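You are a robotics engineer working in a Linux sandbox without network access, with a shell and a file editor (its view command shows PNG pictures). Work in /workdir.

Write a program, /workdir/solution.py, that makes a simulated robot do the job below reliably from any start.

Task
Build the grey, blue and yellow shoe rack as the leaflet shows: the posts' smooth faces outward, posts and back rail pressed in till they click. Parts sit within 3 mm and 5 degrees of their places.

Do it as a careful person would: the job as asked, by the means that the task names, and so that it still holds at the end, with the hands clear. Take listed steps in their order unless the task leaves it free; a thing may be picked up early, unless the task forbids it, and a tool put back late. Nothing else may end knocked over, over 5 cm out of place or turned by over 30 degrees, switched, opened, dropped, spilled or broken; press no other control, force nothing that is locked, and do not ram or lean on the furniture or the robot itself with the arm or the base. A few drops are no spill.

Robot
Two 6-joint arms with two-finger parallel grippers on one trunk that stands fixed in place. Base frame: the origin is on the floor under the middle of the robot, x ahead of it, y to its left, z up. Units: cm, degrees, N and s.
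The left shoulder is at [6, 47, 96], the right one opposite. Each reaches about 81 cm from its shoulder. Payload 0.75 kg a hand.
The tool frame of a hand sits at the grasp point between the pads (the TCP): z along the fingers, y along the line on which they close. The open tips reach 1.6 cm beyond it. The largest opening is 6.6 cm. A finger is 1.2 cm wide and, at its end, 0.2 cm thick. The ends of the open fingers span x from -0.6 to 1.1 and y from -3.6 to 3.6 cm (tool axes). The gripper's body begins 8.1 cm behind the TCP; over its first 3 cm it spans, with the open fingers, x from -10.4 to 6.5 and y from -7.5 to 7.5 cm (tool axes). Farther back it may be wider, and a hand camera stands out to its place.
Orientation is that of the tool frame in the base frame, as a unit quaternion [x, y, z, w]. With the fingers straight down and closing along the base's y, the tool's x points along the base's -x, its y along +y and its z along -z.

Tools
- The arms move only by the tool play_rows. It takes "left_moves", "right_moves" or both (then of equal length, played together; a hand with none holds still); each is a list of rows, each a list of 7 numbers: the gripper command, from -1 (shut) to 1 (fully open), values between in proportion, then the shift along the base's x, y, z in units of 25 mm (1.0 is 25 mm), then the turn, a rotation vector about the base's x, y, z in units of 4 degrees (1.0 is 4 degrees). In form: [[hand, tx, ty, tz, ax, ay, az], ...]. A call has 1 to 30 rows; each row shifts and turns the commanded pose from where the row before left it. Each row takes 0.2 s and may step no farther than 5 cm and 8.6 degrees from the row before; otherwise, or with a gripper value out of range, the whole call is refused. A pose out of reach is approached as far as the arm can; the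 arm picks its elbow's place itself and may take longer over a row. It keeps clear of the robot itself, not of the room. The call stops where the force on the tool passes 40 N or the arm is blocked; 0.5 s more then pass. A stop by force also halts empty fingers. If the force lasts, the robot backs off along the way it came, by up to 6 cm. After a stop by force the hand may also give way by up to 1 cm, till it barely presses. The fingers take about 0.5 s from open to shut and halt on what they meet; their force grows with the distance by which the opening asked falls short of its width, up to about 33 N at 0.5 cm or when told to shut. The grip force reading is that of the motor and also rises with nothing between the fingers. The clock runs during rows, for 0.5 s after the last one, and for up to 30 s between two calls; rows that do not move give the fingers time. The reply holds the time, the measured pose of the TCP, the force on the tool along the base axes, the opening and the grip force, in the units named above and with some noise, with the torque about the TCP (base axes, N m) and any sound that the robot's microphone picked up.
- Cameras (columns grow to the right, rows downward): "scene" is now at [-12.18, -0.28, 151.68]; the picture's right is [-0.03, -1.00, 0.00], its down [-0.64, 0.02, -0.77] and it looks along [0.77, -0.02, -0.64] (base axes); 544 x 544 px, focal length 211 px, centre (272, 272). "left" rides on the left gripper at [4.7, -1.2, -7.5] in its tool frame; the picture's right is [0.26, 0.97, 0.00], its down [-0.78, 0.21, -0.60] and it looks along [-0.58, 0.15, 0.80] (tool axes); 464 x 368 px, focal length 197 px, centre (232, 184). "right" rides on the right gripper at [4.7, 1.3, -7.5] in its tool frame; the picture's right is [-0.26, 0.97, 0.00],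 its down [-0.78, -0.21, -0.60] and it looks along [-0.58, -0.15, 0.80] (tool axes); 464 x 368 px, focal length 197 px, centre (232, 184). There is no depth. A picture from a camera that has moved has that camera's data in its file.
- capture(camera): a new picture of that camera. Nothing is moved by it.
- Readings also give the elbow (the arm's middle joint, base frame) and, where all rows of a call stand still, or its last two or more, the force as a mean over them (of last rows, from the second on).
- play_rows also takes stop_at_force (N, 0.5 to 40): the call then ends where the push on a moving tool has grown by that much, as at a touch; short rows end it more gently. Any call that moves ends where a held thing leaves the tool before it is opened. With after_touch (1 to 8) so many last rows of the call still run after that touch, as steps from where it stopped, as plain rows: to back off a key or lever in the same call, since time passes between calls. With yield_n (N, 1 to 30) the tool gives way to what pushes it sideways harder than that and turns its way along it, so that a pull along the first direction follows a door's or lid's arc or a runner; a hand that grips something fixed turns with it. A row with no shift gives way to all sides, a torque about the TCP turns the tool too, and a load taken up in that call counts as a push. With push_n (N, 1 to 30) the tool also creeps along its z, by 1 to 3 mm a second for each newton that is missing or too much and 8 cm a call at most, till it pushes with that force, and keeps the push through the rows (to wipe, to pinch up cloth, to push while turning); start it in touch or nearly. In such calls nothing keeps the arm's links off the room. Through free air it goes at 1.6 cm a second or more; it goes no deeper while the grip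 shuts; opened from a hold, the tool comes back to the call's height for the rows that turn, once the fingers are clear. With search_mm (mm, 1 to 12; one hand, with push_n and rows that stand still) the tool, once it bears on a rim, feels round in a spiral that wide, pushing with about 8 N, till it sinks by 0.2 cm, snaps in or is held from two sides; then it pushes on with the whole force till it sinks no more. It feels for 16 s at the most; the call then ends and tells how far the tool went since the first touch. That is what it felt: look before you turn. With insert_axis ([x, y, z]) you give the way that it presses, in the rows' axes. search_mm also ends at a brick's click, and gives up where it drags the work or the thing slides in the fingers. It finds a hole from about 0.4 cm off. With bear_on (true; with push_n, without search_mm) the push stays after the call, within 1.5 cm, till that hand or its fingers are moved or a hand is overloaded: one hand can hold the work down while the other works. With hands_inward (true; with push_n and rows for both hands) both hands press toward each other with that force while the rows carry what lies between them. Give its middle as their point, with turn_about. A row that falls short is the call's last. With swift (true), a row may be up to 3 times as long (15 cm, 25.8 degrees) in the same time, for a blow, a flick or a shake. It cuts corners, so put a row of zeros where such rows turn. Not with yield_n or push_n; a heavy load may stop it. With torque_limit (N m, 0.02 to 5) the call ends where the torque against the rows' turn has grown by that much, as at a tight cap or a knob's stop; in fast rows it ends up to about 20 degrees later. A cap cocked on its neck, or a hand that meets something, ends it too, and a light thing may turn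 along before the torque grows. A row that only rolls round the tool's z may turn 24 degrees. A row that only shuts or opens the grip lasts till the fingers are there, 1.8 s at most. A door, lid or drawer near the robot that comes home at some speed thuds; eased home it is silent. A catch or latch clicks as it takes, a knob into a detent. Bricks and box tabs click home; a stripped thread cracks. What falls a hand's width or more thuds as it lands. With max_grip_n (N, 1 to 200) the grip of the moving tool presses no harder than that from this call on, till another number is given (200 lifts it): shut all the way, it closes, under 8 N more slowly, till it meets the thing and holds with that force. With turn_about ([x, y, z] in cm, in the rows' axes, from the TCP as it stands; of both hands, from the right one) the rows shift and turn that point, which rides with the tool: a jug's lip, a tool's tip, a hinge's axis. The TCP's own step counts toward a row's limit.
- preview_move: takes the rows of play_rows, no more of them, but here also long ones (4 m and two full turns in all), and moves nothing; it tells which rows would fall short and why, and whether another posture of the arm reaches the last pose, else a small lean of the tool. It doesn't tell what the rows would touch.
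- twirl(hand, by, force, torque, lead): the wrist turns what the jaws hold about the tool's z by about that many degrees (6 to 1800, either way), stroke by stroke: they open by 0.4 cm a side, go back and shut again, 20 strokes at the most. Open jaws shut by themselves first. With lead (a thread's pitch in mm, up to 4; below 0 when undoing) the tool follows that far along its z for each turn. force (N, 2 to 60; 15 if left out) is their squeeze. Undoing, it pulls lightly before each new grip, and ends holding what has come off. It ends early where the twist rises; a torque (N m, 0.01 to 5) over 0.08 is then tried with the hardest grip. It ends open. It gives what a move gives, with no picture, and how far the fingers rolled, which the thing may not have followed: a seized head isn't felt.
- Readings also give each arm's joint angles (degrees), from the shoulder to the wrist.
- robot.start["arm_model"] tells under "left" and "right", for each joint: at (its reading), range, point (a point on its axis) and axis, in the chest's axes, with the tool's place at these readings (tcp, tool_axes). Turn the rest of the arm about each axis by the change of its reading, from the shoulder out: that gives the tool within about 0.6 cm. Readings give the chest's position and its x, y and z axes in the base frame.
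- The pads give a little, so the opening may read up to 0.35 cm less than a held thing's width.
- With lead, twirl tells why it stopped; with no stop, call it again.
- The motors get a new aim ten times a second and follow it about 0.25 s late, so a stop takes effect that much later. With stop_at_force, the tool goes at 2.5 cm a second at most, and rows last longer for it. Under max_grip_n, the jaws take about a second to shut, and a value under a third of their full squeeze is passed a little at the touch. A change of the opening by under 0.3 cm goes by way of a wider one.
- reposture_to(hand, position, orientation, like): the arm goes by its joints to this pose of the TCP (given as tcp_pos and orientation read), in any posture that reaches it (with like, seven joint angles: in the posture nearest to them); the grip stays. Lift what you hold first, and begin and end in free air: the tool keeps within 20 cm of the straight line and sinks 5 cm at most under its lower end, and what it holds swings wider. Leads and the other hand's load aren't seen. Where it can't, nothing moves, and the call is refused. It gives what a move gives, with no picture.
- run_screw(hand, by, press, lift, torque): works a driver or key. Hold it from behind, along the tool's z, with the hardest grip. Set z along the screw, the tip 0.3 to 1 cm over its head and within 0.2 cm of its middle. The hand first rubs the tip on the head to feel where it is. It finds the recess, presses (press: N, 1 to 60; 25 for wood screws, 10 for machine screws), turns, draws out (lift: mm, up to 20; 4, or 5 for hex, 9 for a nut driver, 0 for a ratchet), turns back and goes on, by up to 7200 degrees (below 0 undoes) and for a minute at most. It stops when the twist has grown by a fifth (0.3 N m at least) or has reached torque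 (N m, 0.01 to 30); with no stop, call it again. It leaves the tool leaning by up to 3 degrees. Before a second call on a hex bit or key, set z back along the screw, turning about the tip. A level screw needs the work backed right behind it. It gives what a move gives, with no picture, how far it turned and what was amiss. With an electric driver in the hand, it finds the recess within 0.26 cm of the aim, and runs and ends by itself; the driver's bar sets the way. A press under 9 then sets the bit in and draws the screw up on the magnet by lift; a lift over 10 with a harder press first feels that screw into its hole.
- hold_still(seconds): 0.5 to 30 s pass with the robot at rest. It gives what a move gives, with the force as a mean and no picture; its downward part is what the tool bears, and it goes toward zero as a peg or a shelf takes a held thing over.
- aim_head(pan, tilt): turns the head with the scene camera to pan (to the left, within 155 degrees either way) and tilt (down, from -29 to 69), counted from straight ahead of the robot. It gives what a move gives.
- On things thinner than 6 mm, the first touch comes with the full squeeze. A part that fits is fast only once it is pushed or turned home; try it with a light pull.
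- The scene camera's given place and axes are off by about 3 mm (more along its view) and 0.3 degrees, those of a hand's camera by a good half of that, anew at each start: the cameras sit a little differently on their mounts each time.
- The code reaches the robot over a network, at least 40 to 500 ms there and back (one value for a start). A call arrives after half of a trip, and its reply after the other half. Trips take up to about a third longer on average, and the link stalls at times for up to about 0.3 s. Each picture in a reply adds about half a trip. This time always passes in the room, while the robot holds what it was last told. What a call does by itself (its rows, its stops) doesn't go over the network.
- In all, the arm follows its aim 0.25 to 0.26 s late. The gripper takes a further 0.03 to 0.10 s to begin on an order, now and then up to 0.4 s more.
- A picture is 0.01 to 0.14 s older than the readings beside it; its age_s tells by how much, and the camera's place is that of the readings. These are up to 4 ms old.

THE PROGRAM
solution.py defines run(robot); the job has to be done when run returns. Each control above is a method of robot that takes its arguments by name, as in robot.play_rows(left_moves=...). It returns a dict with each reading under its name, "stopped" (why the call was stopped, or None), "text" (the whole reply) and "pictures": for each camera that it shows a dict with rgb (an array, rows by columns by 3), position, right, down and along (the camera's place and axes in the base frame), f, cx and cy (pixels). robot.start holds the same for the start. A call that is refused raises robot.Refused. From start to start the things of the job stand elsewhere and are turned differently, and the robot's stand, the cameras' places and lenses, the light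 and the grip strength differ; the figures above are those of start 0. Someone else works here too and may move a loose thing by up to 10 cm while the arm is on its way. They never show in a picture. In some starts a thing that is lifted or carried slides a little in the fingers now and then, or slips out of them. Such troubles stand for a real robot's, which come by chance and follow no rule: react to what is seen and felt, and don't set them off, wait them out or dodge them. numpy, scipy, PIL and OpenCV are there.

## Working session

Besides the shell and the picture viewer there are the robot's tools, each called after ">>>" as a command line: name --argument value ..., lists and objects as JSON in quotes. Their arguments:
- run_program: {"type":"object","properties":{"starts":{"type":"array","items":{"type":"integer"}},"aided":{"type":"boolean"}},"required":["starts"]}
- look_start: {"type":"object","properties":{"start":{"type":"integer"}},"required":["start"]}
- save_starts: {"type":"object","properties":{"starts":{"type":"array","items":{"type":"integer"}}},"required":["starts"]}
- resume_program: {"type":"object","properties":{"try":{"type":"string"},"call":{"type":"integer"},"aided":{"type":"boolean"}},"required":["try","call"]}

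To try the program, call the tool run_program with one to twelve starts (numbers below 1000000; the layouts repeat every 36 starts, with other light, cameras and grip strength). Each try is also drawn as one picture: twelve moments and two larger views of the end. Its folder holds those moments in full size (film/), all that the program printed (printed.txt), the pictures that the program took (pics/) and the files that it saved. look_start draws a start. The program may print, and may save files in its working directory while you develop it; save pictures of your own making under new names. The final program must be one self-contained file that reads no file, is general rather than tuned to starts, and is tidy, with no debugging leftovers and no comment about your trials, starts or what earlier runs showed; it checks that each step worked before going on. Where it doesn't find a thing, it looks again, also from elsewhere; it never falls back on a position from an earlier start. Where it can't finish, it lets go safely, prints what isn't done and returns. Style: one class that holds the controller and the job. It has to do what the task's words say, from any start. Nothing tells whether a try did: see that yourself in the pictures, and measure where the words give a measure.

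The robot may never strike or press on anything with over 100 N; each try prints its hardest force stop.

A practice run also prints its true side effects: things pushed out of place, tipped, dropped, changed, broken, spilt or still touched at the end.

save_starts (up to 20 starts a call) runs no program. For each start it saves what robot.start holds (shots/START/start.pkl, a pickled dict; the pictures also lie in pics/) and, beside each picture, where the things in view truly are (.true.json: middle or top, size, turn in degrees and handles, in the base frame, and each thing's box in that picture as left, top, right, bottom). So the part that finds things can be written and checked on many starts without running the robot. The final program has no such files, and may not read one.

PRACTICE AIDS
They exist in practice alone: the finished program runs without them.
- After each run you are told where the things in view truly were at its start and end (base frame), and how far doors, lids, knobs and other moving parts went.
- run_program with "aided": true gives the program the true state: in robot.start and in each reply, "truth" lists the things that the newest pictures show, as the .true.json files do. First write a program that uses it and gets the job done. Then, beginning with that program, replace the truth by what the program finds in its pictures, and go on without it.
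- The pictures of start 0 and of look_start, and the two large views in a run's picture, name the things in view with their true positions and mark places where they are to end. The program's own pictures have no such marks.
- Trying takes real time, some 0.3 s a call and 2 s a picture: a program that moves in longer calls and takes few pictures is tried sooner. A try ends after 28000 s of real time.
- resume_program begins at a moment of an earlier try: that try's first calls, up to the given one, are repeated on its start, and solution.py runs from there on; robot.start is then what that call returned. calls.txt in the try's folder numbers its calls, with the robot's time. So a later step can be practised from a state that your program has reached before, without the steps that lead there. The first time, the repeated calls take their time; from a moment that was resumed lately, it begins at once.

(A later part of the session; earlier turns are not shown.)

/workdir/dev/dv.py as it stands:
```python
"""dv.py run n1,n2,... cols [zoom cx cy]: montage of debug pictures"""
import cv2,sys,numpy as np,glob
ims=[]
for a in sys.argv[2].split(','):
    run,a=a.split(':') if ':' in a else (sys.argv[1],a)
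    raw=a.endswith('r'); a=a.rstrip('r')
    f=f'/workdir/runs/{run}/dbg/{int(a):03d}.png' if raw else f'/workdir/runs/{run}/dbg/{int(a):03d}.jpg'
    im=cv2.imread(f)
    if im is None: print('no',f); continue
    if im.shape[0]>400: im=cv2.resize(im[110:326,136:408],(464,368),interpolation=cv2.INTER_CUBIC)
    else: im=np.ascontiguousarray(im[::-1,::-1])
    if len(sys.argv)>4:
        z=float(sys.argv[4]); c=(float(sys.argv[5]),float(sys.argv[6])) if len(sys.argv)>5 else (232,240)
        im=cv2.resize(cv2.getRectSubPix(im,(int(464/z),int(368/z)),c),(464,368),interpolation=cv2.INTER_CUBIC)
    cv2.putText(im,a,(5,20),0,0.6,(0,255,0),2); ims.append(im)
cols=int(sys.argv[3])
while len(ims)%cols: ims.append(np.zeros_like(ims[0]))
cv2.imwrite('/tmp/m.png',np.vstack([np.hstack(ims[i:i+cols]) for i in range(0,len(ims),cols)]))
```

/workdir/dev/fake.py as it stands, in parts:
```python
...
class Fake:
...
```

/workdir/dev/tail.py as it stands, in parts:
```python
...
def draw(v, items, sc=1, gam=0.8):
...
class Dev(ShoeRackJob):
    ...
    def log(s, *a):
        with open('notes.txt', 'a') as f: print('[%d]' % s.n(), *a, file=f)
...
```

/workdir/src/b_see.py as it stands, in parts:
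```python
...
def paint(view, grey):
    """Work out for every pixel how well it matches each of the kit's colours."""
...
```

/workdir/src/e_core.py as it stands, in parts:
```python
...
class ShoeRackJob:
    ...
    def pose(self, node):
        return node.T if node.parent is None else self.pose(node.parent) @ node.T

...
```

>>> run_program --starts '[0,1,5,7,8,9,10,11,12,19,20,21]' --aided true

```text
start 0: the program ran to its end; ended at 107 s after 36 calls; force stops 0; side effects: none; picture: runs/024_start0/film.png
truly, at the start (base frame, cm): grey rack shelf middle [47.4, 1.4, 75.7], turned -99.0 degrees; grey corner post middle [44.3, -15.8, 76.8], turned -80.0 degrees; grey corner post middle [41.3, -31.1, 83.1], turned -90.0 degrees; grey side post middle [42.4, 19.7, 83.1], turned -90.0 degrees; grey side post middle [42.4, 28.7, 83.1], turned -90.0 degrees; blue rack shelf middle [48.8, 38.8, 88.0], turned 0.0 degrees; blue corner post middle [63.0, -13.9, 75.5], turned 119.0 degrees; blue corner post middle [52.3, -31.1, 83.1], turned -90.0 degrees; blue side post middle [53.4, 19.7, 83.1], turned -90.0 degrees; blue side post middle [53.4, 28.7, 83.1], turned -90.0 degrees; yellow rack shelf middle [48.9, -42.2, 88.0], turned 0.0 degrees; yellow back rail middle [49.0, -53.1, 77.0], turned -6.0 degrees; rack parts board middle [52.9, -1.6, 76.9], turned -90.0 degrees
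truly, at the end (base frame, cm): grey rack shelf middle [47.4, 1.4, 75.7], turned -99.0 degrees; grey corner post middle [44.3, -15.8, 76.8], turned -80.0 degrees; grey corner post middle [41.3, -31.1, 83.1], turned -90.0 degrees; grey side post middle [42.4, 19.7, 83.1], turned -90.0 degrees; grey side post middle [42.4, 28.7, 83.1], turned -90.0 degrees; blue rack shelf middle [48.8, 38.8, 88.0], turned 0.0 degrees; blue corner post middle [63.0, -13.9, 75.5], turned 119.0 degrees; blue corner post middle [52.3, -31.1, 83.1], turned -90.0 degrees; blue side post middle [53.4, 19.7, 83.1], turned -90.0 degrees; blue side post middle [53.4, 28.7, 83.1], turned -90.0 degrees; yellow rack shelf middle [48.9, -42.2, 88.0], turned 0.0 degrees; yellow back rail middle [49.0, -53.1, 77.0], turned -6.0 degrees
cpu 15 s, 36 calls, time 106

start 1: the program ran to its end; ended at 95 s after 36 calls; force stops 0; side effects: none; picture: runs/024_start1/film.png
truly, at the start (base frame, cm): grey rack shelf middle [47.5, 8.0, 75.7], turned 91.0 degrees; grey corner post middle [39.0, -17.5, 83.1], turned -89.0 degrees; grey corner post middle [39.0, -33.0, 76.8], turned 95.0 degrees; grey side post middle [40.0, 24.4, 83.1], turned -90.0 degrees; grey side post middle [40.0, 33.4, 83.1], turned -90.0 degrees; blue rack shelf middle [46.5, 43.5, 88.0], turned 0.0 degrees; blue corner post middle [40.1, -12.2, 76.8], turned 101.0 degrees; blue corner post middle [49.9, -26.4, 83.1], turned -90.0 degrees; blue side post middle [51.0, 24.4, 83.1], turned -90.0 degrees; blue side post middle [51.0, 33.4, 83.1], turned -90.0 degrees; yellow rack shelf middle [46.5, -37.5, 88.0], turned 0.0 degrees; yellow back rail middle [74.0, -18.6, 77.0], turned 84.0 degrees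; rack parts board middle [50.5, 3.0, 76.9], turned -90.0 degrees; green football shirt middle [44.6, 59.7, 77.0], its own corners (two of the hem, then the upper outer ends) [[41.1, 60.8, 74.1], [42.1, 66.6, 74.2], [40.2, 62.9, 76.3], [48.1, 59.7, 74.1]], the middle of its top edge [48.0, 66.0, 74.2], 21% lying open
truly, at the end (base frame, cm): grey rack shelf middle [47.5, 8.0, 75.7], turned 91.0 degrees; grey corner post middle [39.0, -17.5, 83.1], turned -89.0 degrees; grey corner post middle [39.0, -33.0, 76.8], turned 95.0 degrees; grey side post middle [40.0, 24.4, 83.1], turned -90.0 degrees; grey side post middle [40.0, 33.4, 83.1], turned -90.0 degrees; blue rack shelf middle [46.5, 43.5, 88.0], turned 0.0 degrees; blue corner post middle [40.1, -12.2, 76.8], turned 101.0 degrees; blue corner post middle [49.9, -26.4, 83.1], turned -90.0 degrees; blue side post middle [51.0, 24.4, 83.1], turned -90.0 degrees; blue side post middle [51.0, 33.4, 83.1], turned -90.0 degrees; yellow rack shelf middle [46.5, -37.5, 88.0], turned 0.0 degrees; yellow back rail middle [74.0, -18.6, 77.0], turned 84.0 degrees; rack parts board middle [50.5, 3.0, 76.9], turned -90.0 degrees
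cpu 15 s, 36 calls, time 94

start 5: the program ran to its end; ended at 101 s after 36 calls; force stops 0; side effects: none; picture: runs/024_start5/film.png
truly, at the start (base frame, cm): grey rack shelf middle [45.5, 4.9, 75.7], turned -85.0 degrees; grey corner post middle [33.9, -17.4, 83.1], turned -90.0 degrees; grey corner post middle [33.9, -26.4, 83.1], turned -90.0 degrees; grey side post middle [35.0, 24.4, 83.1], turned -90.0 degrees; grey side post middle [35.0, 33.4, 83.1], turned -90.0 degrees; blue rack shelf middle [41.5, 43.5, 88.0], turned 0.0 degrees; blue corner post middle [44.9, -17.4, 83.1], turned -90.0 degrees; blue corner post middle [43.9, -33.3, 82.9], turned -128.0 degrees; blue side post middle [46.0, 24.4, 83.1], turned -90.0 degrees; blue side post middle [46.0, 33.4, 83.1], turned -90.0 degrees; yellow rack shelf middle [41.5, -37.5, 88.0], turned 0.0 degrees; yellow back rail middle [61.7, -30.2, 76.7], turned 89.0 degrees; rack parts board middle [45.5, 3.0, 76.9], turned -90.0 degrees; green football shirt middle [39.6, 59.7, 77.0], its own corners (two of the hem, then the upper outer ends) [[36.1, 60.8, 74.1], [37.1, 66.6, 74.2], [35.2, 62.9, 76.3], [43.1, 59.7, 74.1]], the middle of its top edge [43.0, 66.0, 74.2], 21% lying open; shoe rack leaflet middle [78.3, 28.9, 87.3], turned -90.0 degrees
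truly, at the end (base frame, cm): grey rack shelf middle [45.5, 4.9, 75.7], turned -85.0 degrees; grey corner post middle [33.9, -17.4, 83.1], turned -90.0 degrees; grey corner post middle [33.9, -26.4, 83.1], turned -90.0 degrees; grey side post middle [35.0, 24.4, 83.1], turned -90.0 degrees; grey side post middle [35.0, 33.4, 83.1], turned -90.0 degrees; blue rack shelf middle [41.5, 43.5, 88.0], turned 0.0 degrees; blue corner post middle [44.9, -17.4, 83.1], turned -90.0 degrees; blue corner post middle [43.9, -33.3, 82.9], turned -128.0 degrees; blue side post middle [46.0, 24.4, 83.1], turned -90.0 degrees; blue side post middle [46.0, 33.4, 83.1], turned -90.0 degrees; yellow rack shelf middle [41.5, -37.5, 88.0], turned 0.0 degrees; yellow back rail middle [61.7, -30.2, 76.7], turned 89.0 degrees; rack parts board middle [45.5, 3.0, 76.9], turned -90.0 degrees
cpu 14 s, 36 calls, time 100

start 7: the program ran to its end; ended at 100 s after 35 calls; force stops 0; side effects: none; picture: runs/024_start7/film.png
truly, at the start (base frame, cm): grey rack shelf middle [46.0, -7.0, 75.7], turned -90.0 degrees; grey corner post middle [62.6, -25.4, 78.0], turned -136.0 degrees; grey corner post middle [33.9, -36.4, 83.1], turned -90.0 degrees; grey side post middle [35.0, 14.4, 83.1], turned -90.0 degrees; grey side post middle [35.0, 23.4, 83.1], turned -90.0 degrees; blue rack shelf middle [41.5, 33.5, 88.0], turned 0.0 degrees; blue corner post middle [44.9, -27.4, 83.1], turned -90.0 degrees; blue corner post middle [44.9, -36.4, 83.1], turned -90.0 degrees; blue side post middle [46.0, 14.4, 83.1], turned -90.0 degrees; blue side post middle [46.0, 23.4, 83.1], turned -90.0 degrees; yellow rack shelf middle [41.5, -47.5, 88.0], turned 0.0 degrees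; yellow back rail middle [70.5, -24.7, 77.0], turned 114.0 degrees; rack parts board middle [45.5, -7.0, 76.9], turned -90.0 degrees
truly, at the end (base frame, cm): grey rack shelf middle [46.0, -7.0, 75.7], turned -90.0 degrees; grey corner post middle [62.6, -25.4, 78.0], turned -136.0 degrees; grey corner post middle [33.9, -36.4, 83.1], turned -90.0 degrees; grey side post middle [35.0, 14.4, 83.1], turned -90.0 degrees; grey side post middle [35.0, 23.4, 83.1], turned -90.0 degrees; blue rack shelf middle [41.5, 33.5, 88.0], turned 0.0 degrees; blue corner post middle [44.9, -27.4, 83.1], turned -90.0 degrees; blue corner post middle [44.9, -36.4, 83.1], turned -90.0 degrees; blue side post middle [46.0, 14.4, 83.1], turned -90.0 degrees; blue side post middle [46.0, 23.4, 83.1], turned -90.0 degrees; yellow rack shelf middle [41.5, -47.5, 88.0], turned 0.0 degrees; yellow back rail middle [70.5, -24.7, 77.0], turned 114.0 degrees; rack parts board middle [45.5, -7.0, 76.9], turned -90.0 degrees; green football shirt middle [39.6, 49.7, 77.0], its own corners (two of the hem, then the upper outer ends) [[36.1, 50.8, 74.1], [37.1, 56.6, 74.2], [35.2, 52.9, 76.3], [43.1, 49.7, 74.1]], the middle of its top edge [43.0, 56.0, 74.2], 21% lying open; shoe rack leaflet middle [80.7, 18.4, 87.3], turned -75.0 degrees
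cpu 14 s, 35 calls, time 99

start 8: the program ran to its end; ended at 99 s after 41 calls; force stops 0; side effects: none; picture: runs/024_start8/film.png
truly, at the start (base frame, cm): grey rack shelf middle [46.6, 2.6, 75.7], turned -87.0 degrees; grey corner post middle [39.5, -10.3, 78.5], turned -4.0 degrees; grey corner post middle [36.2, -36.3, 76.9], turned -89.0 degrees; grey side post middle [35.8, 20.8, 83.1], turned -91.0 degrees; grey side post middle [36.0, 29.8, 83.1], turned -91.0 degrees; blue rack shelf middle [42.7, 39.8, 88.0], turned -1.0 degrees; blue corner post middle [46.2, -9.1, 78.5], turned 5.0 degrees; blue corner post middle [44.5, -30.2, 83.1], turned -91.0 degrees; blue side post middle [46.8, 20.5, 83.1], turned -91.0 degrees; blue side post middle [47.0, 29.5, 83.1], turned -91.0 degrees; yellow rack shelf middle [40.8, -41.2, 88.0], turned -1.0 degrees; yellow back rail middle [52.6, -25.7, 77.9], turned 82.0 degrees; rack parts board middle [45.8, -0.8, 76.9], turned -91.0 degrees; green football shirt middle [39.6, 54.7, 77.0], its own corners (two of the hem, then the upper outer ends) [[36.1, 55.8, 74.1], [37.1, 61.6, 74.2], [35.2, 57.9, 76.3], [43.1, 54.7, 74.1]], the middle of its top edge [43.0, 61.0, 74.2], 21% lying open
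truly, at the end (base frame, cm): grey rack shelf middle [46.6, 2.6, 75.7], turned -87.0 degrees; grey corner post middle [39.5, -10.3, 78.5], turned -4.0 degrees; grey corner post middle [36.2, -36.3, 76.9], turned -89.0 degrees; grey side post middle [35.8, 20.8, 83.1], turned -91.0 degrees; grey side post middle [36.0, 29.8, 83.1], turned -91.0 degrees; blue rack shelf middle [42.7, 39.8, 88.0], turned -1.0 degrees; blue corner post middle [46.2, -9.1, 78.5], turned 5.0 degrees; blue corner post middle [44.5, -30.2, 83.1], turned -91.0 degrees; blue side post middle [46.8, 20.5, 83.1], turned -91.0 degrees; blue side post middle [47.0, 29.5, 83.1], turned -91.0 degrees; yellow rack shelf middle [40.8, -41.2, 88.0], turned -1.0 degrees; yellow back rail middle [52.6, -25.7, 77.9], turned 82.0 degrees; rack parts board middle [45.8, -0.8, 76.9], turned -91.0 degrees
cpu 15 s, 41 calls, time 99

start 9: the program ran to its end; ended at 95 s after 36 calls; force stops 0; side effects: none; picture: runs/024_start9/film.png
truly, at the start (base frame, cm): grey rack shelf middle [40.8, -6.2, 75.7], turned 178.0 degrees; grey corner post middle [35.6, -25.6, 83.1], turned -91.0 degrees; grey corner post middle [35.4, -34.6, 83.1], turned -91.0 degrees; grey side post middle [37.7, 16.1, 83.1], turned -91.0 degrees; grey side post middle [38.0, 25.1, 83.1], turned -91.0 degrees; blue rack shelf middle [44.7, 35.1, 88.0], turned -1.0 degrees; blue corner post middle [48.0, -27.7, 76.4], turned 43.0 degrees; blue corner post middle [35.7, -40.7, 76.8], turned 94.0 degrees; blue side post middle [48.7, 15.8, 83.1], turned -91.0 degrees; blue side post middle [49.0, 24.8, 83.1], turned -91.0 degrees; yellow rack shelf middle [42.6, -45.9, 88.0], turned -1.0 degrees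; yellow back rail middle [67.9, -27.3, 76.2], turned -80.0 degrees; rack parts board middle [47.7, -5.5, 76.9], turned -91.0 degrees
truly, at the end (base frame, cm): grey rack shelf middle [40.8, -6.2, 75.7], turned 178.0 degrees; grey corner post middle [35.6, -25.6, 83.1], turned -91.0 degrees; grey corner post middle [35.4, -34.6, 83.1], turned -91.0 degrees; grey side post middle [37.7, 16.1, 83.1], turned -91.0 degrees; grey side post middle [38.0, 25.1, 83.1], turned -91.0 degrees; blue rack shelf middle [44.7, 35.1, 88.0], turned -1.0 degrees; blue corner post middle [48.0, -27.7, 76.4], turned 43.0 degrees; blue corner post middle [35.7, -40.7, 76.8], turned 94.0 degrees; blue side post middle [48.7, 15.8, 83.1], turned -91.0 degrees; blue side post middle [49.0, 24.8, 83.1], turned -91.0 degrees; yellow rack shelf middle [42.6, -45.9, 88.0], turned -1.0 degrees; yellow back rail middle [67.9, -27.3, 76.2], turned -80.0 degrees; rack parts board middle [47.7, -5.5, 76.9], turned -91.0 degrees; green football shirt middle [39.6, 49.7, 77.0], its own corners (two of the hem, then the upper outer ends) [[36.1, 50.8, 74.1], [37.1, 56.6, 74.2], [35.2, 52.9, 76.3], [43.1, 49.7, 74.1]], the middle of its top edge [43.0, 56.0, 74.2], 21% lying open
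cpu 15 s, 36 calls, time 95

start 10: the program ran to its end; ended at 104 s after 40 calls; force stops 0; side effects: none; picture: runs/024_start10/film.png
truly, at the start (base frame, cm): grey rack shelf middle [51.6, -2.8, 75.7], turned 91.0 degrees; grey corner post middle [46.9, -18.3, 78.1], turned 18.0 degrees; grey corner post middle [45.8, -37.4, 78.5], turned -33.0 degrees; grey side post middle [40.0, 14.4, 83.1], turned -90.0 degrees; grey side post middle [40.0, 23.4, 83.1], turned -90.0 degrees; blue rack shelf middle [46.5, 33.5, 88.0], turned 0.0 degrees; blue corner post middle [34.3, -22.9, 76.8], turned -50.0 degrees; blue corner post middle [50.0, -36.5, 83.1], turned -90.0 degrees; blue side post middle [51.0, 14.4, 83.1], turned -90.0 degrees; blue side post middle [51.0, 23.4, 83.1], turned -90.0 degrees; yellow rack shelf middle [46.5, -47.5, 88.0], turned 0.0 degrees; yellow back rail middle [74.3, -25.1, 77.0], turned 82.0 degrees; rack parts board middle [50.5, -7.0, 76.9], turned -90.0 degrees; green football shirt middle [44.6, 49.7, 77.0], its own corners (two of the hem, then the upper outer ends) [[41.1, 50.8, 74.1], [42.1, 56.6, 74.2], [40.2, 52.9, 76.3], [48.1, 49.7, 74.1]], the middle of its top edge [48.0, 56.0, 74.2], 21% lying open
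truly, at the end (base frame, cm): grey rack shelf middle [51.6, -2.8, 75.7], turned 91.0 degrees; grey corner post middle [46.9, -18.3, 78.1], turned 18.0 degrees; grey corner post middle [45.8, -37.4, 78.5], turned -33.0 degrees; grey side post middle [40.0, 14.4, 83.1], turned -90.0 degrees; grey side post middle [40.0, 23.4, 83.1], turned -90.0 degrees; blue rack shelf middle [46.5, 33.5, 88.0], turned 0.0 degrees; blue corner post middle [34.3, -22.9, 76.8], turned -50.0 degrees; blue corner post middle [50.0, -36.5, 83.1], turned -90.0 degrees; blue side post middle [51.0, 14.4, 83.1], turned -90.0 degrees; blue side post middle [51.0, 23.4, 83.1], turned -90.0 degrees; yellow rack shelf middle [46.5, -47.5, 88.0], turned 0.0 degrees; yellow back rail middle [74.3, -25.1, 77.0], turned 82.0 degrees; rack parts board middle [50.5, -7.0, 76.9], turned -90.0 degrees
cpu 14 s, 40 calls, time 104

start 11: the program did not end by itself; ended at 93 s after 38 calls; force stops 0; side effects: none; picture: runs/024_start11/film.png
truly, at the start (base frame, cm): grey rack shelf middle [57.9, 15.5, 75.7], turned -177.0 degrees; grey corner post middle [42.6, 3.0, 75.1], turned -170.0 degrees; grey corner post middle [43.9, -26.2, 82.9], turned -126.0 degrees; grey side post middle [40.4, 31.2, 83.1], turned -90.0 degrees; grey side post middle [40.3, 40.2, 83.1], turned -90.0 degrees; blue rack shelf middle [46.7, 50.4, 88.0], turned 0.0 degrees; blue corner post middle [50.6, -10.5, 83.1], turned -90.0 degrees; blue corner post middle [50.6, -19.5, 83.1], turned -90.0 degrees; blue side post middle [51.4, 31.3, 83.1], turned -90.0 degrees; blue side post middle [51.3, 40.3, 83.1], turned -90.0 degrees; yellow rack shelf middle [47.3, -30.6, 88.0], turned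 0.0 degrees; yellow back rail middle [72.2, -21.5, 76.2], turned -100.0 degrees; rack parts board middle [51.0, 9.9, 76.9], turned -90.0 degrees
truly, at the end (base frame, cm): grey rack shelf middle [57.9, 15.5, 75.7], turned -177.0 degrees; grey corner post middle [42.6, 3.0, 75.1], turned -170.0 degrees; grey corner post middle [43.9, -26.2, 82.9], turned -126.0 degrees; grey side post middle [40.4, 31.2, 83.1], turned -90.0 degrees; grey side post middle [40.3, 40.2, 83.1], turned -90.0 degrees; blue rack shelf middle [46.7, 50.4, 88.0], turned 0.0 degrees; blue corner post middle [50.6, -10.5, 83.1], turned -90.0 degrees; blue corner post middle [50.6, -19.5, 83.1], turned -90.0 degrees; blue side post middle [51.4, 31.3, 83.1], turned -90.0 degrees; blue side post middle [51.3, 40.3, 83.1], turned -90.0 degrees; yellow rack shelf middle [47.3, -30.6, 88.0], turned 0.0 degrees; yellow back rail middle [72.2, -21.5, 76.2], turned -100.0 degrees; rack parts board middle [51.0, 9.9, 76.9], turned -90.0 degrees

start 12: the program ran to its end; ended at 129 s after 43 calls; force stops 0; side effects: none; picture: runs/024_start12/film.png
truly, at the start (base frame, cm): grey rack shelf middle [47.8, 3.9, 75.7], turned -173.0 degrees; grey corner post middle [37.7, -16.2, 76.9], turned 94.0 degrees; grey corner post middle [36.1, -29.9, 83.1], turned -88.0 degrees; grey side post middle [35.4, 20.9, 83.1], turned -88.0 degrees; grey side post middle [35.1, 29.9, 83.1], turned -88.0 degrees; blue rack shelf middle [41.2, 40.2, 88.0], turned 2.0 degrees; blue corner post middle [47.6, -21.3, 83.3], turned -88.0 degrees; blue corner post middle [45.0, -29.8, 78.5], turned -28.0 degrees; blue side post middle [46.4, 21.3, 83.1], turned -88.0 degrees; blue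 side post middle [46.1, 30.3, 83.1], turned -88.0 degrees; yellow rack shelf middle [44.0, -40.7, 88.0], turned 2.0 degrees; yellow back rail middle [57.7, -26.2, 77.9], turned -88.0 degrees; rack parts board middle [46.6, -0.1, 76.9], turned -88.0 degrees; green football shirt middle [39.6, 54.7, 77.0], its own corners (two of the hem, then the upper outer ends) [[36.1, 55.8, 74.1], [37.1, 61.6, 74.2], [35.2, 57.9, 76.3], [43.1, 54.7, 74.1]], the middle of its top edge [43.0, 61.0, 74.2], 21% lying open
truly, at the end (base frame, cm): grey rack shelf middle [47.8, 3.9, 75.7], turned -173.0 degrees; grey corner post middle [37.7, -16.2, 76.9], turned 94.0 degrees; grey corner post middle [36.1, -29.9, 83.1], turned -88.0 degrees; grey side post middle [35.4, 20.9, 83.1], turned -88.0 degrees; grey side post middle [35.1, 29.9, 83.1], turned -88.0 degrees; blue rack shelf middle [41.2, 40.2, 88.0], turned 2.0 degrees; blue corner post middle [47.6, -21.3, 83.3], turned -88.0 degrees; blue corner post middle [45.0, -29.8, 78.5], turned -28.0 degrees; blue side post middle [46.4, 21.3, 83.1], turned -88.0 degrees; blue side post middle [46.1, 30.3, 83.1], turned -88.0 degrees; yellow rack shelf middle [44.0, -40.7, 88.0], turned 2.0 degrees; yellow back rail middle [57.7, -26.2, 77.9], turned -88.0 degrees; rack parts board middle [46.6, -0.1, 76.9], turned -88.0 degrees; green football shirt middle [39.6, 54.7, 77.0], its own corners (two of the hem, then the upper outer ends) [[36.1, 55.8, 74.1], [37.1, 61.6, 74.2], [35.2, 57.9, 76.3], [43.1, 54.7, 74.1]], the middle of its top edge [43.0, 61.0, 74.2], 21% lying open
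cpu 17 s, 43 calls, time 128

start 19: the program ran to its end; ended at 96 s after 36 calls; force stops 0; side effects: none; picture: runs/024_start19/film.png
truly, at the start (base frame, cm): grey rack shelf middle [51.8, -5.1, 75.7], turned 171.0 degrees; grey corner post middle [38.9, -27.4, 83.1], turned -90.0 degrees; grey corner post middle [53.7, -43.2, 77.6], turned -91.0 degrees; grey side post middle [40.0, 14.4, 83.1], turned -90.0 degrees; grey side post middle [40.0, 23.4, 83.1], turned -90.0 degrees; blue rack shelf middle [46.5, 33.5, 88.0], turned 0.0 degrees; blue corner post middle [49.9, -27.4, 83.1], turned -90.0 degrees; blue corner post middle [49.1, -42.0, 78.1], turned 90.0 degrees; blue side post middle [51.0, 14.4, 83.1], turned -90.0 degrees; blue side post middle [51.0, 23.4, 83.1], turned -90.0 degrees; yellow rack shelf middle [46.5, -47.5, 88.0], turned 0.0 degrees; yellow back rail middle [77.8, -31.2, 77.0], turned 62.0 degrees; rack parts board middle [50.5, -7.0, 76.9], turned -90.0 degrees
truly, at the end (base frame, cm): grey rack shelf middle [51.8, -5.1, 75.7], turned 171.0 degrees; grey corner post middle [38.9, -27.4, 83.1], turned -90.0 degrees; grey corner post middle [53.7, -43.2, 77.6], turned -91.0 degrees; grey side post middle [40.0, 14.4, 83.1], turned -90.0 degrees; grey side post middle [40.0, 23.4, 83.1], turned -90.0 degrees; blue rack shelf middle [46.5, 33.5, 88.0], turned 0.0 degrees; blue corner post middle [49.9, -27.4, 83.1], turned -90.0 degrees; blue corner post middle [49.1, -42.0, 78.1], turned 90.0 degrees; blue side post middle [51.0, 14.4, 83.1], turned -90.0 degrees; blue side post middle [51.0, 23.4, 83.1], turned -90.0 degrees; yellow rack shelf middle [46.5, -47.5, 88.0], turned 0.0 degrees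; yellow back rail middle [77.8, -31.2, 77.0], turned 62.0 degrees; rack parts board middle [50.5, -7.0, 76.9], turned -90.0 degrees
cpu 15 s, 36 calls, time 95

start 20: the program ran to its end; ended at 85 s after 36 calls; force stops 0; side effects: none; picture: runs/024_start20/film.png
truly, at the start (base frame, cm): grey rack shelf middle [41.3, -8.3, 75.7], turned 91.0 degrees; grey corner post middle [35.1, -29.3, 83.1], turned -92.0 degrees; grey corner post middle [34.8, -38.3, 83.1], turned -92.0 degrees; grey side post middle [37.6, 12.4, 83.1], turned -92.0 degrees; grey side post middle [37.9, 21.4, 83.1], turned -92.0 degrees; blue rack shelf middle [44.7, 31.3, 88.0], turned -2.0 degrees; blue corner post middle [43.0, -23.6, 76.8], turned -90.0 degrees; blue corner post middle [46.5, -39.0, 78.5], turned 12.0 degrees; blue side post middle [48.6, 12.1, 83.1], turned -92.0 degrees; blue side post middle [48.9, 21.1, 83.1], turned -92.0 degrees; yellow rack shelf middle [42.0, -49.6, 88.0], turned -2.0 degrees; yellow back rail middle [63.8, -40.2, 76.7], turned 92.0 degrees; rack parts board middle [47.3, -9.3, 76.9], turned -92.0 degrees
truly, at the end (base frame, cm): grey rack shelf middle [41.3, -8.3, 75.7], turned 91.0 degrees; grey corner post middle [35.1, -29.3, 83.1], turned -92.0 degrees; grey corner post middle [34.8, -38.3, 83.1], turned -92.0 degrees; grey side post middle [37.6, 12.4, 83.1], turned -92.0 degrees; grey side post middle [37.9, 21.4, 83.1], turned -92.0 degrees; blue rack shelf middle [44.7, 31.3, 88.0], turned -2.0 degrees; blue corner post middle [43.0, -23.6, 76.8], turned -90.0 degrees; blue corner post middle [46.5, -39.0, 78.5], turned 12.0 degrees; blue side post middle [48.6, 12.1, 83.1], turned -92.0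 degrees; blue side post middle [48.9, 21.1, 83.1], turned -92.0 degrees; yellow rack shelf middle [42.0, -49.6, 88.0], turned -2.0 degrees; yellow back rail middle [63.8, -40.2, 76.7], turned 92.0 degrees; rack parts board middle [47.3, -9.3, 76.9], turned -92.0 degrees; green football shirt middle [39.6, 44.7, 77.0], its own corners (two of the hem, then the upper outer ends) [[36.1, 45.8, 74.1], [37.1, 51.6, 74.2], [35.2, 47.9, 76.3], [43.1, 44.7, 74.1]], the middle of its top edge [43.0, 51.0, 74.2], 21% lying open
cpu 14 s, 36 calls, time 85

start 21: the program ran to its end; ended at 96 s after 37 calls; force stops 0; side effects: none; picture: runs/024_start21/film.png
truly, at the start (base frame, cm): grey rack shelf middle [52.3, -2.0, 75.7], turned -5.0 degrees; grey corner post middle [33.9, -22.5, 83.1], turned -90.0 degrees; grey corner post middle [36.3, -37.6, 82.8], turned -130.0 degrees; grey side post middle [35.0, 19.3, 83.1], turned -90.0 degrees; grey side post middle [35.0, 28.3, 83.1], turned -90.0 degrees; blue rack shelf middle [42.0, 38.5, 88.0], turned 0.0 degrees; blue corner post middle [45.9, -16.1, 75.9], turned 115.0 degrees; blue corner post middle [44.9, -31.5, 83.1], turned -90.0 degrees; blue side post middle [46.0, 19.3, 83.1], turned -90.0 degrees; blue side post middle [46.0, 28.3, 83.1], turned -90.0 degrees; yellow rack shelf middle [41.5, -42.5, 88.0], turned 0.0 degrees; yellow back rail middle [76.1, -18.7, 77.0], turned 109.0 degrees; rack parts board middle [45.5, -2.0, 76.9], turned -90.0 degrees; green football shirt middle [39.6, 54.7, 77.0], its own corners (two of the hem, then the upper outer ends) [[36.1, 55.8, 74.1], [37.1, 61.6, 74.2], [35.2, 57.9, 76.3], [43.1, 54.7, 74.1]], the middle of its top edge [43.0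, 61.0, 74.2], 21% lying open
truly, at the end (base frame, cm): grey rack shelf middle [52.3, -2.0, 75.7], turned -5.0 degrees; grey corner post middle [33.9, -22.5, 83.1], turned -90.0 degrees; grey corner post middle [36.3, -37.6, 82.8], turned -130.0 degrees; grey side post middle [35.0, 19.3, 83.1], turned -90.0 degrees; grey side post middle [35.0, 28.3, 83.1], turned -90.0 degrees; blue rack shelf middle [42.0, 38.5, 88.0], turned 0.0 degrees; blue corner post middle [45.9, -16.1, 75.9], turned 115.0 degrees; blue corner post middle [44.9, -31.5, 83.1], turned -90.0 degrees; blue side post middle [46.0, 19.3, 83.1], turned -90.0 degrees; blue side post middle [46.0, 28.3, 83.1], turned -90.0 degrees; yellow rack shelf middle [41.5, -42.5, 88.0], turned 0.0 degrees; yellow back rail middle [76.1, -18.7, 77.0], turned 109.0 degrees; rack parts board middle [45.5, -2.0, 76.9], turned -90.0 degrees; shoe rack leaflet middle [79.4, 24.5, 87.3], turned -96.0 degrees; green football shirt middle [39.6, 54.7, 77.0], its own corners (two of the hem, then the upper outer ends) [[36.1, 55.8, 74.1], [37.1, 61.6, 74.2], [35.2, 57.9, 76.3], [43.1, 54.7, 74.1]], the middle of its top edge [43.0, 61.0, 74.2], 21% lying open
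cpu 15 s, 37 calls, time 95
```

```bash
cd /workdir; free -m; dmesg 2>/dev/null | tail -3; cat runs/024_start11/printed.txt | tail -3; ls runs/024_start11; grep -h orient runs/024_*/notes.txt | awk 'NR%2==0'; grep -h -v orient runs/024_*/notes.txt | head; python3 dev/dv.py 024_start10 $(ls runs/024_start10/dbg/*.jpg | sed 's/.*\///; s/.jpg//' | head -12 | paste -sd,) 4
```

```text
               total        used        free      shared  buff/cache   available
Mem:            3987         382        3316          13         512        3605
Swap:              0           0           0
calls.txt
dbg
film
film.png
notes.txt
pics
printed.txt
solution.py
views.pkl
[24] orient 0.86/0.80 0.50/0.13 0.59/0.12 0.50/0.19
[24] orient 0.82/0.71 0.49/0.19 0.62/0.13 0.57/0.15
[24] orient 0.80/0.75 0.48/0.25 0.64/0.24 0.49/0.14
[25] orient 0.54/0.44 0.36/0.11 0.40/0.15 0.34/0.09
[27] orient 0.93/0.90 0.40/0.03 0.72/0.21 0.57/0.44
[24] orient 0.69/0.52 0.37/0.15 0.50/0.15 0.46/0.20
[24] orient 0.76/0.66 0.43/0.32 0.58/0.18 0.36/0.18
[25] orient 0.75/0.79 0.38/0.18 0.55/0.21 0.38/0.08
[28] orient 0.61/0.34 0.44/0.11 0.51/0.13 0.47/0.13
[27] orient 0.76/0.73 0.53/0.22 0.57/0.16 0.51/0.26
[25] orient 0.71/0.59 0.36/0.14 0.50/0.09 0.34/0.13
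[24] orient 0.68/0.51 0.43/0.15 0.51/0.08 0.43/0.19
[2] play right {} None right hand out of reach, approached as far as the arm can: row 3 (row 3: joint 5 at its end (1 is at the shoulder); short by 0.5 cm and 0.0 degrees)
```

View /tmp/m.png

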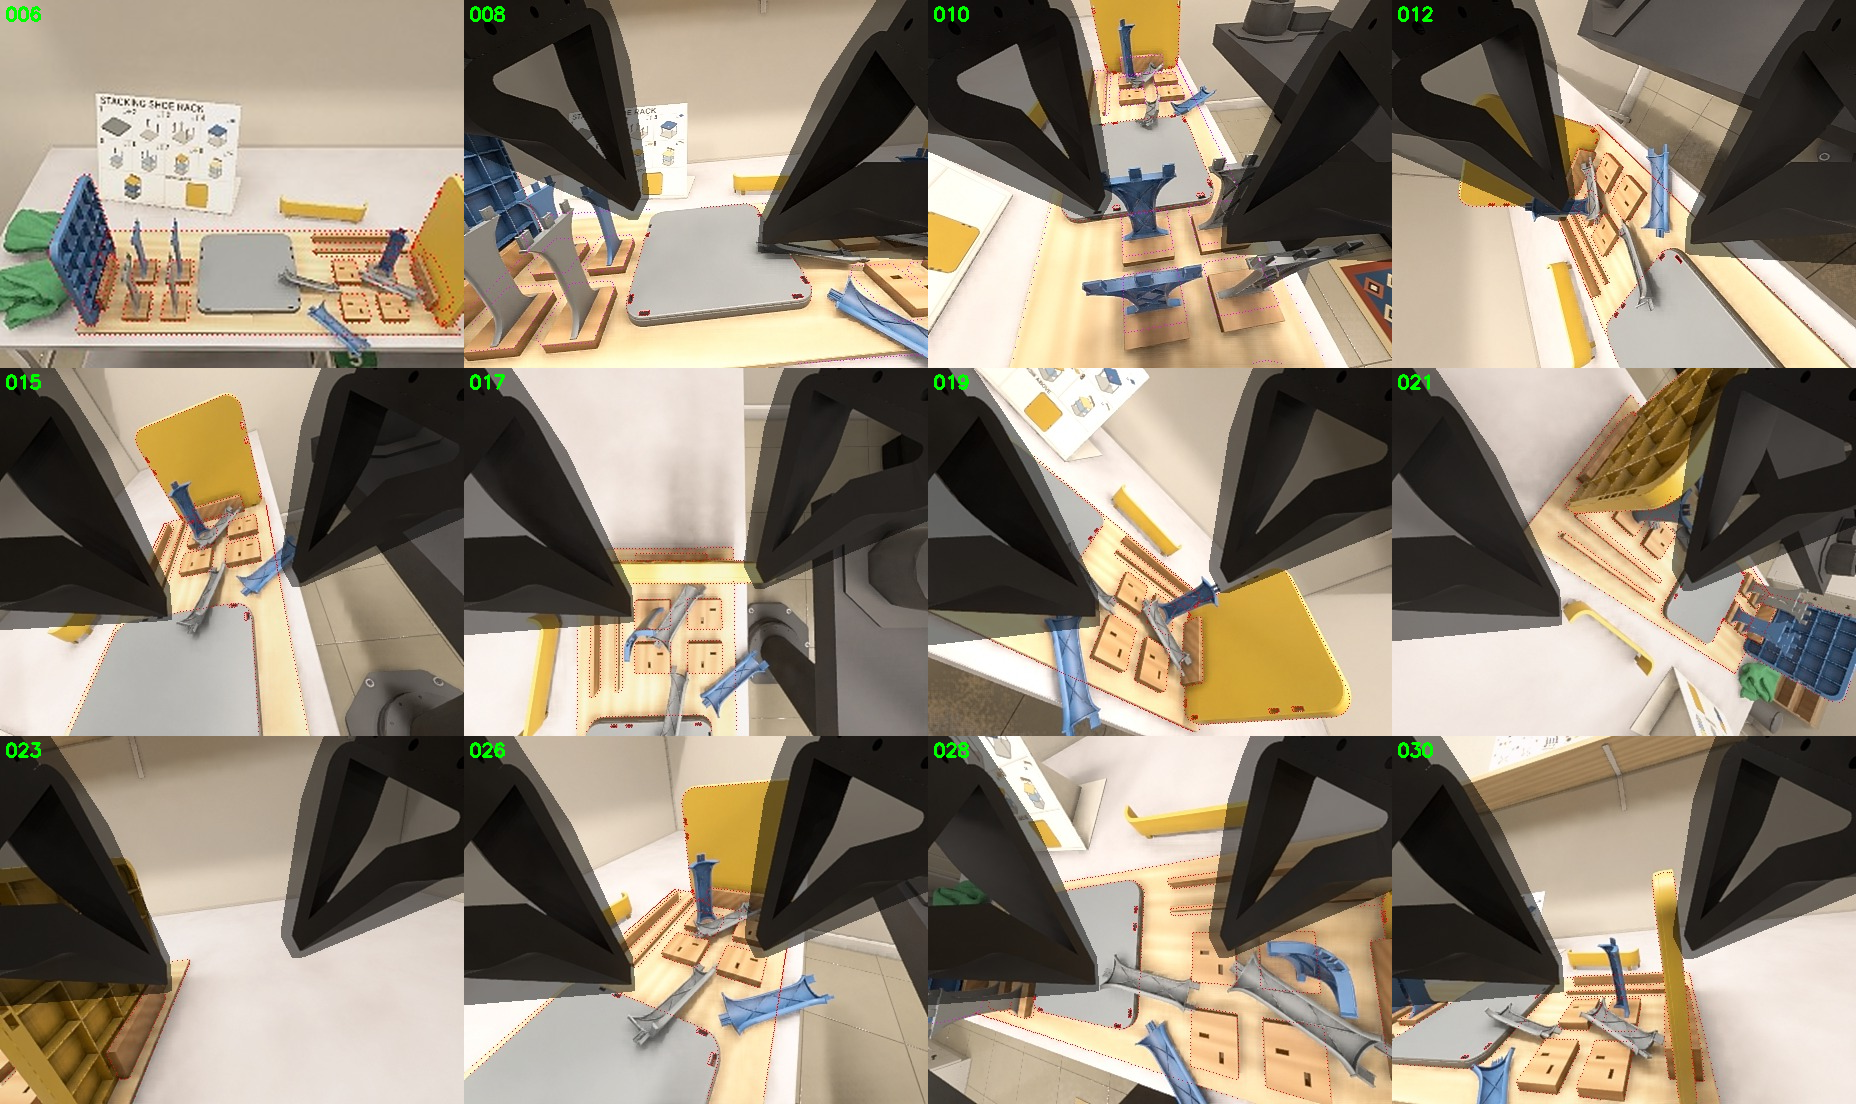

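```bash
cd /workdir; cat > dev/off.py <<'E'
import sys; exec(open('/workdir/dev/fake.py').read().split("if __name__")[0]); globals().update(G)
import time, glob, json
Dev.resume=None; os.makedirs('/tmp/fake',exist_ok=True)
def load(run):
    D=pickle.load(open(f'/workdir/runs/{run}/views.pkl','rb'))
    j=Dev(Fake(0)); j.pics=False; j.load(D['state']); j.log=lambda *a: print('   ',*a); views=[]
    for d in D['views']:
        rgb=d['rgb'].astype(np.float32)
        v=Rec(rgb=rgb,image=np.sqrt(rgb/255),free=d['free'].astype(np.float32),eye=j.eyes[d['eye']],**{k:d[k] for k in ('T','f','centre','size','screens')}); paint(v,v.eye.grey); views.append(v)
    return j,views,D['truth']
def sheet(ims,cols,f='/tmp/m.png'):
    h,w=max(i.shape[0] for i in ims),max(i.shape[1] for i in ims); ims=[np.pad(i,((0,h-i.shape[0]),(0,w-i.shape[1]),(0,0))) for i in ims]
    while len(ims)%cols: ims.append(np.zeros_like(ims[0]))
    cv2.imwrite(f,np.vstack([np.hstack(ims[i:i+cols]) for i in range(0,len(ims),cols)]))
if __name__=='__main__':
    t_=time.time(); exec(open(sys.argv[1]).read()); print('%.1f s'%(time.time()-t_))
E
cat > /tmp/a.py <<'E'
for run in sorted(glob.glob('/workdir/runs/024_*')):
    try: L=pickle.load(open(run+'/log.pkl','rb'))
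    except Exception: continue
    print(run[-8:],' | '.join(' '.join('%s%.0f'%(x['name'][:2],100*x['support']) for x in s['sights'] if x['count']>15) for s in L['seen'][:9]))
j,V,tr=load('024_start10')
sheet([draw(v,[(t,j.pose(t),(0,0,255)) for t in j.things.values() if t.known],2)[::-1,::-1] for v in V[1:3]],2)
E
OMP_NUM_THREADS=1 python3 dev/off.py /tmp/a.py
```

```text
4_start0 bo68 bl88 ye80 | gr95 bl60 bo72 | bl79 gr80 bo80 | gr96 ye37 bl27 bo56 | ye51 gr90 bo39 | ye74 gr57 bo45 | ye55 gr93 bo50 | ye76 gr57 bo73 | ye90 bo90
4_start1 bo66 bl89 ye77 | gr95 bl86 bo77 | bl77 gr58 bo84 | gr95 ye92 bo50 | ye62 gr99 bo60 | ye68 gr45 bo63 | ye61 bo44 | ye52 gr72 bl56 bo68 | ye98 bo89
_start10 bo71 bl88 ye81 | gr96 bl69 bo39 | gr68 ye72 bo51 | gr83 ye89 bo76 | ye74 gr81 bo71 | ye89 gr88 bo79 | ye67 gr94 bo77 | ye81 gr82 bl63 bo74 | bo80
_start12 bo68 bl84 ye73 | gr97 bl76 bo70 | bl68 gr93 ye58 bo75 | gr98 ye90 bo56 | ye71 gr97 bo54 | ye83 gr73 bo67 | ye79 gr94 bo46 | ye93 gr83 bl86 bo78 | ye81 bl93 gr75 bo88
_start19 bo71 bl85 ye73 | bl76 gr83 bo72 | bl92 gr89 ye27 bo64 | gr63 bl56 bo50 | ye75 gr98 bo51 | ye63 gr55 bo65 | ye76 gr98 bo58 | ye89 gr51 bo76 | ye92 bo85
_start20 bo65 bl84 ye83 | gr96 bl46 bo71 | bl97 gr99 bo78 | gr98 bl60 bo57 | gr75 ye78 bo60 | ye88 gr63 bo56 | ye80 gr50 bo64 | ye80 gr46 bo67 | ye97 bo71
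_start21 bo61 bl84 ye78 | bl84 gr99 bo62 | bl94 gr96 bo64 | gr95 bl31 bo51 | gr84 ye63 bo40 | ye80 gr59 bo71 | gr75 ye84 bo49 | ye94 gr65 bl69 bo58 | ye73 bo87
4_start5 bo60 bl84 ye77 | gr90 bl74 bo74 | gr53 ye82 bo76 | gr84 bo59 | gr59 ye79 bo57 | ye79 bo69 | ye78 gr39 bo65 | ye96 gr42 bl95 bo74 | ye96 bl92 bo93
4_start7 bo59 bl84 ye79 | gr95 bl97 bo75 | gr84 bl79 ye94 bo82 | gr98 ye33 bo61 | gr89 ye61 bo63 | ye72 bo59 | ye66 gr58 bo62 | ye93 gr49 bl87 bo59 | ye67 bo74
4_start8 bo62 bl91 ye77 | bl82 bo57 | bl74 gr92 bo63 | gr54 ye91 bo61 | gr80 bo76 | gr83 bo47 | ye67 gr58 bo61 | ye92 gr69 bl76 bo77 | ye61 bo65
4_start9 bo72 bl86 ye83 | gr86 bl67 bo52 | bl74 gr86 ye50 bo60 | gr94 bl43 ye94 bo49 | gr72 ye85 bo58 | ye45 gr48 bo25 | gr76 ye77 bo59 | gr86 ye74 bo61 | ye87 bo75
0.6 s
```

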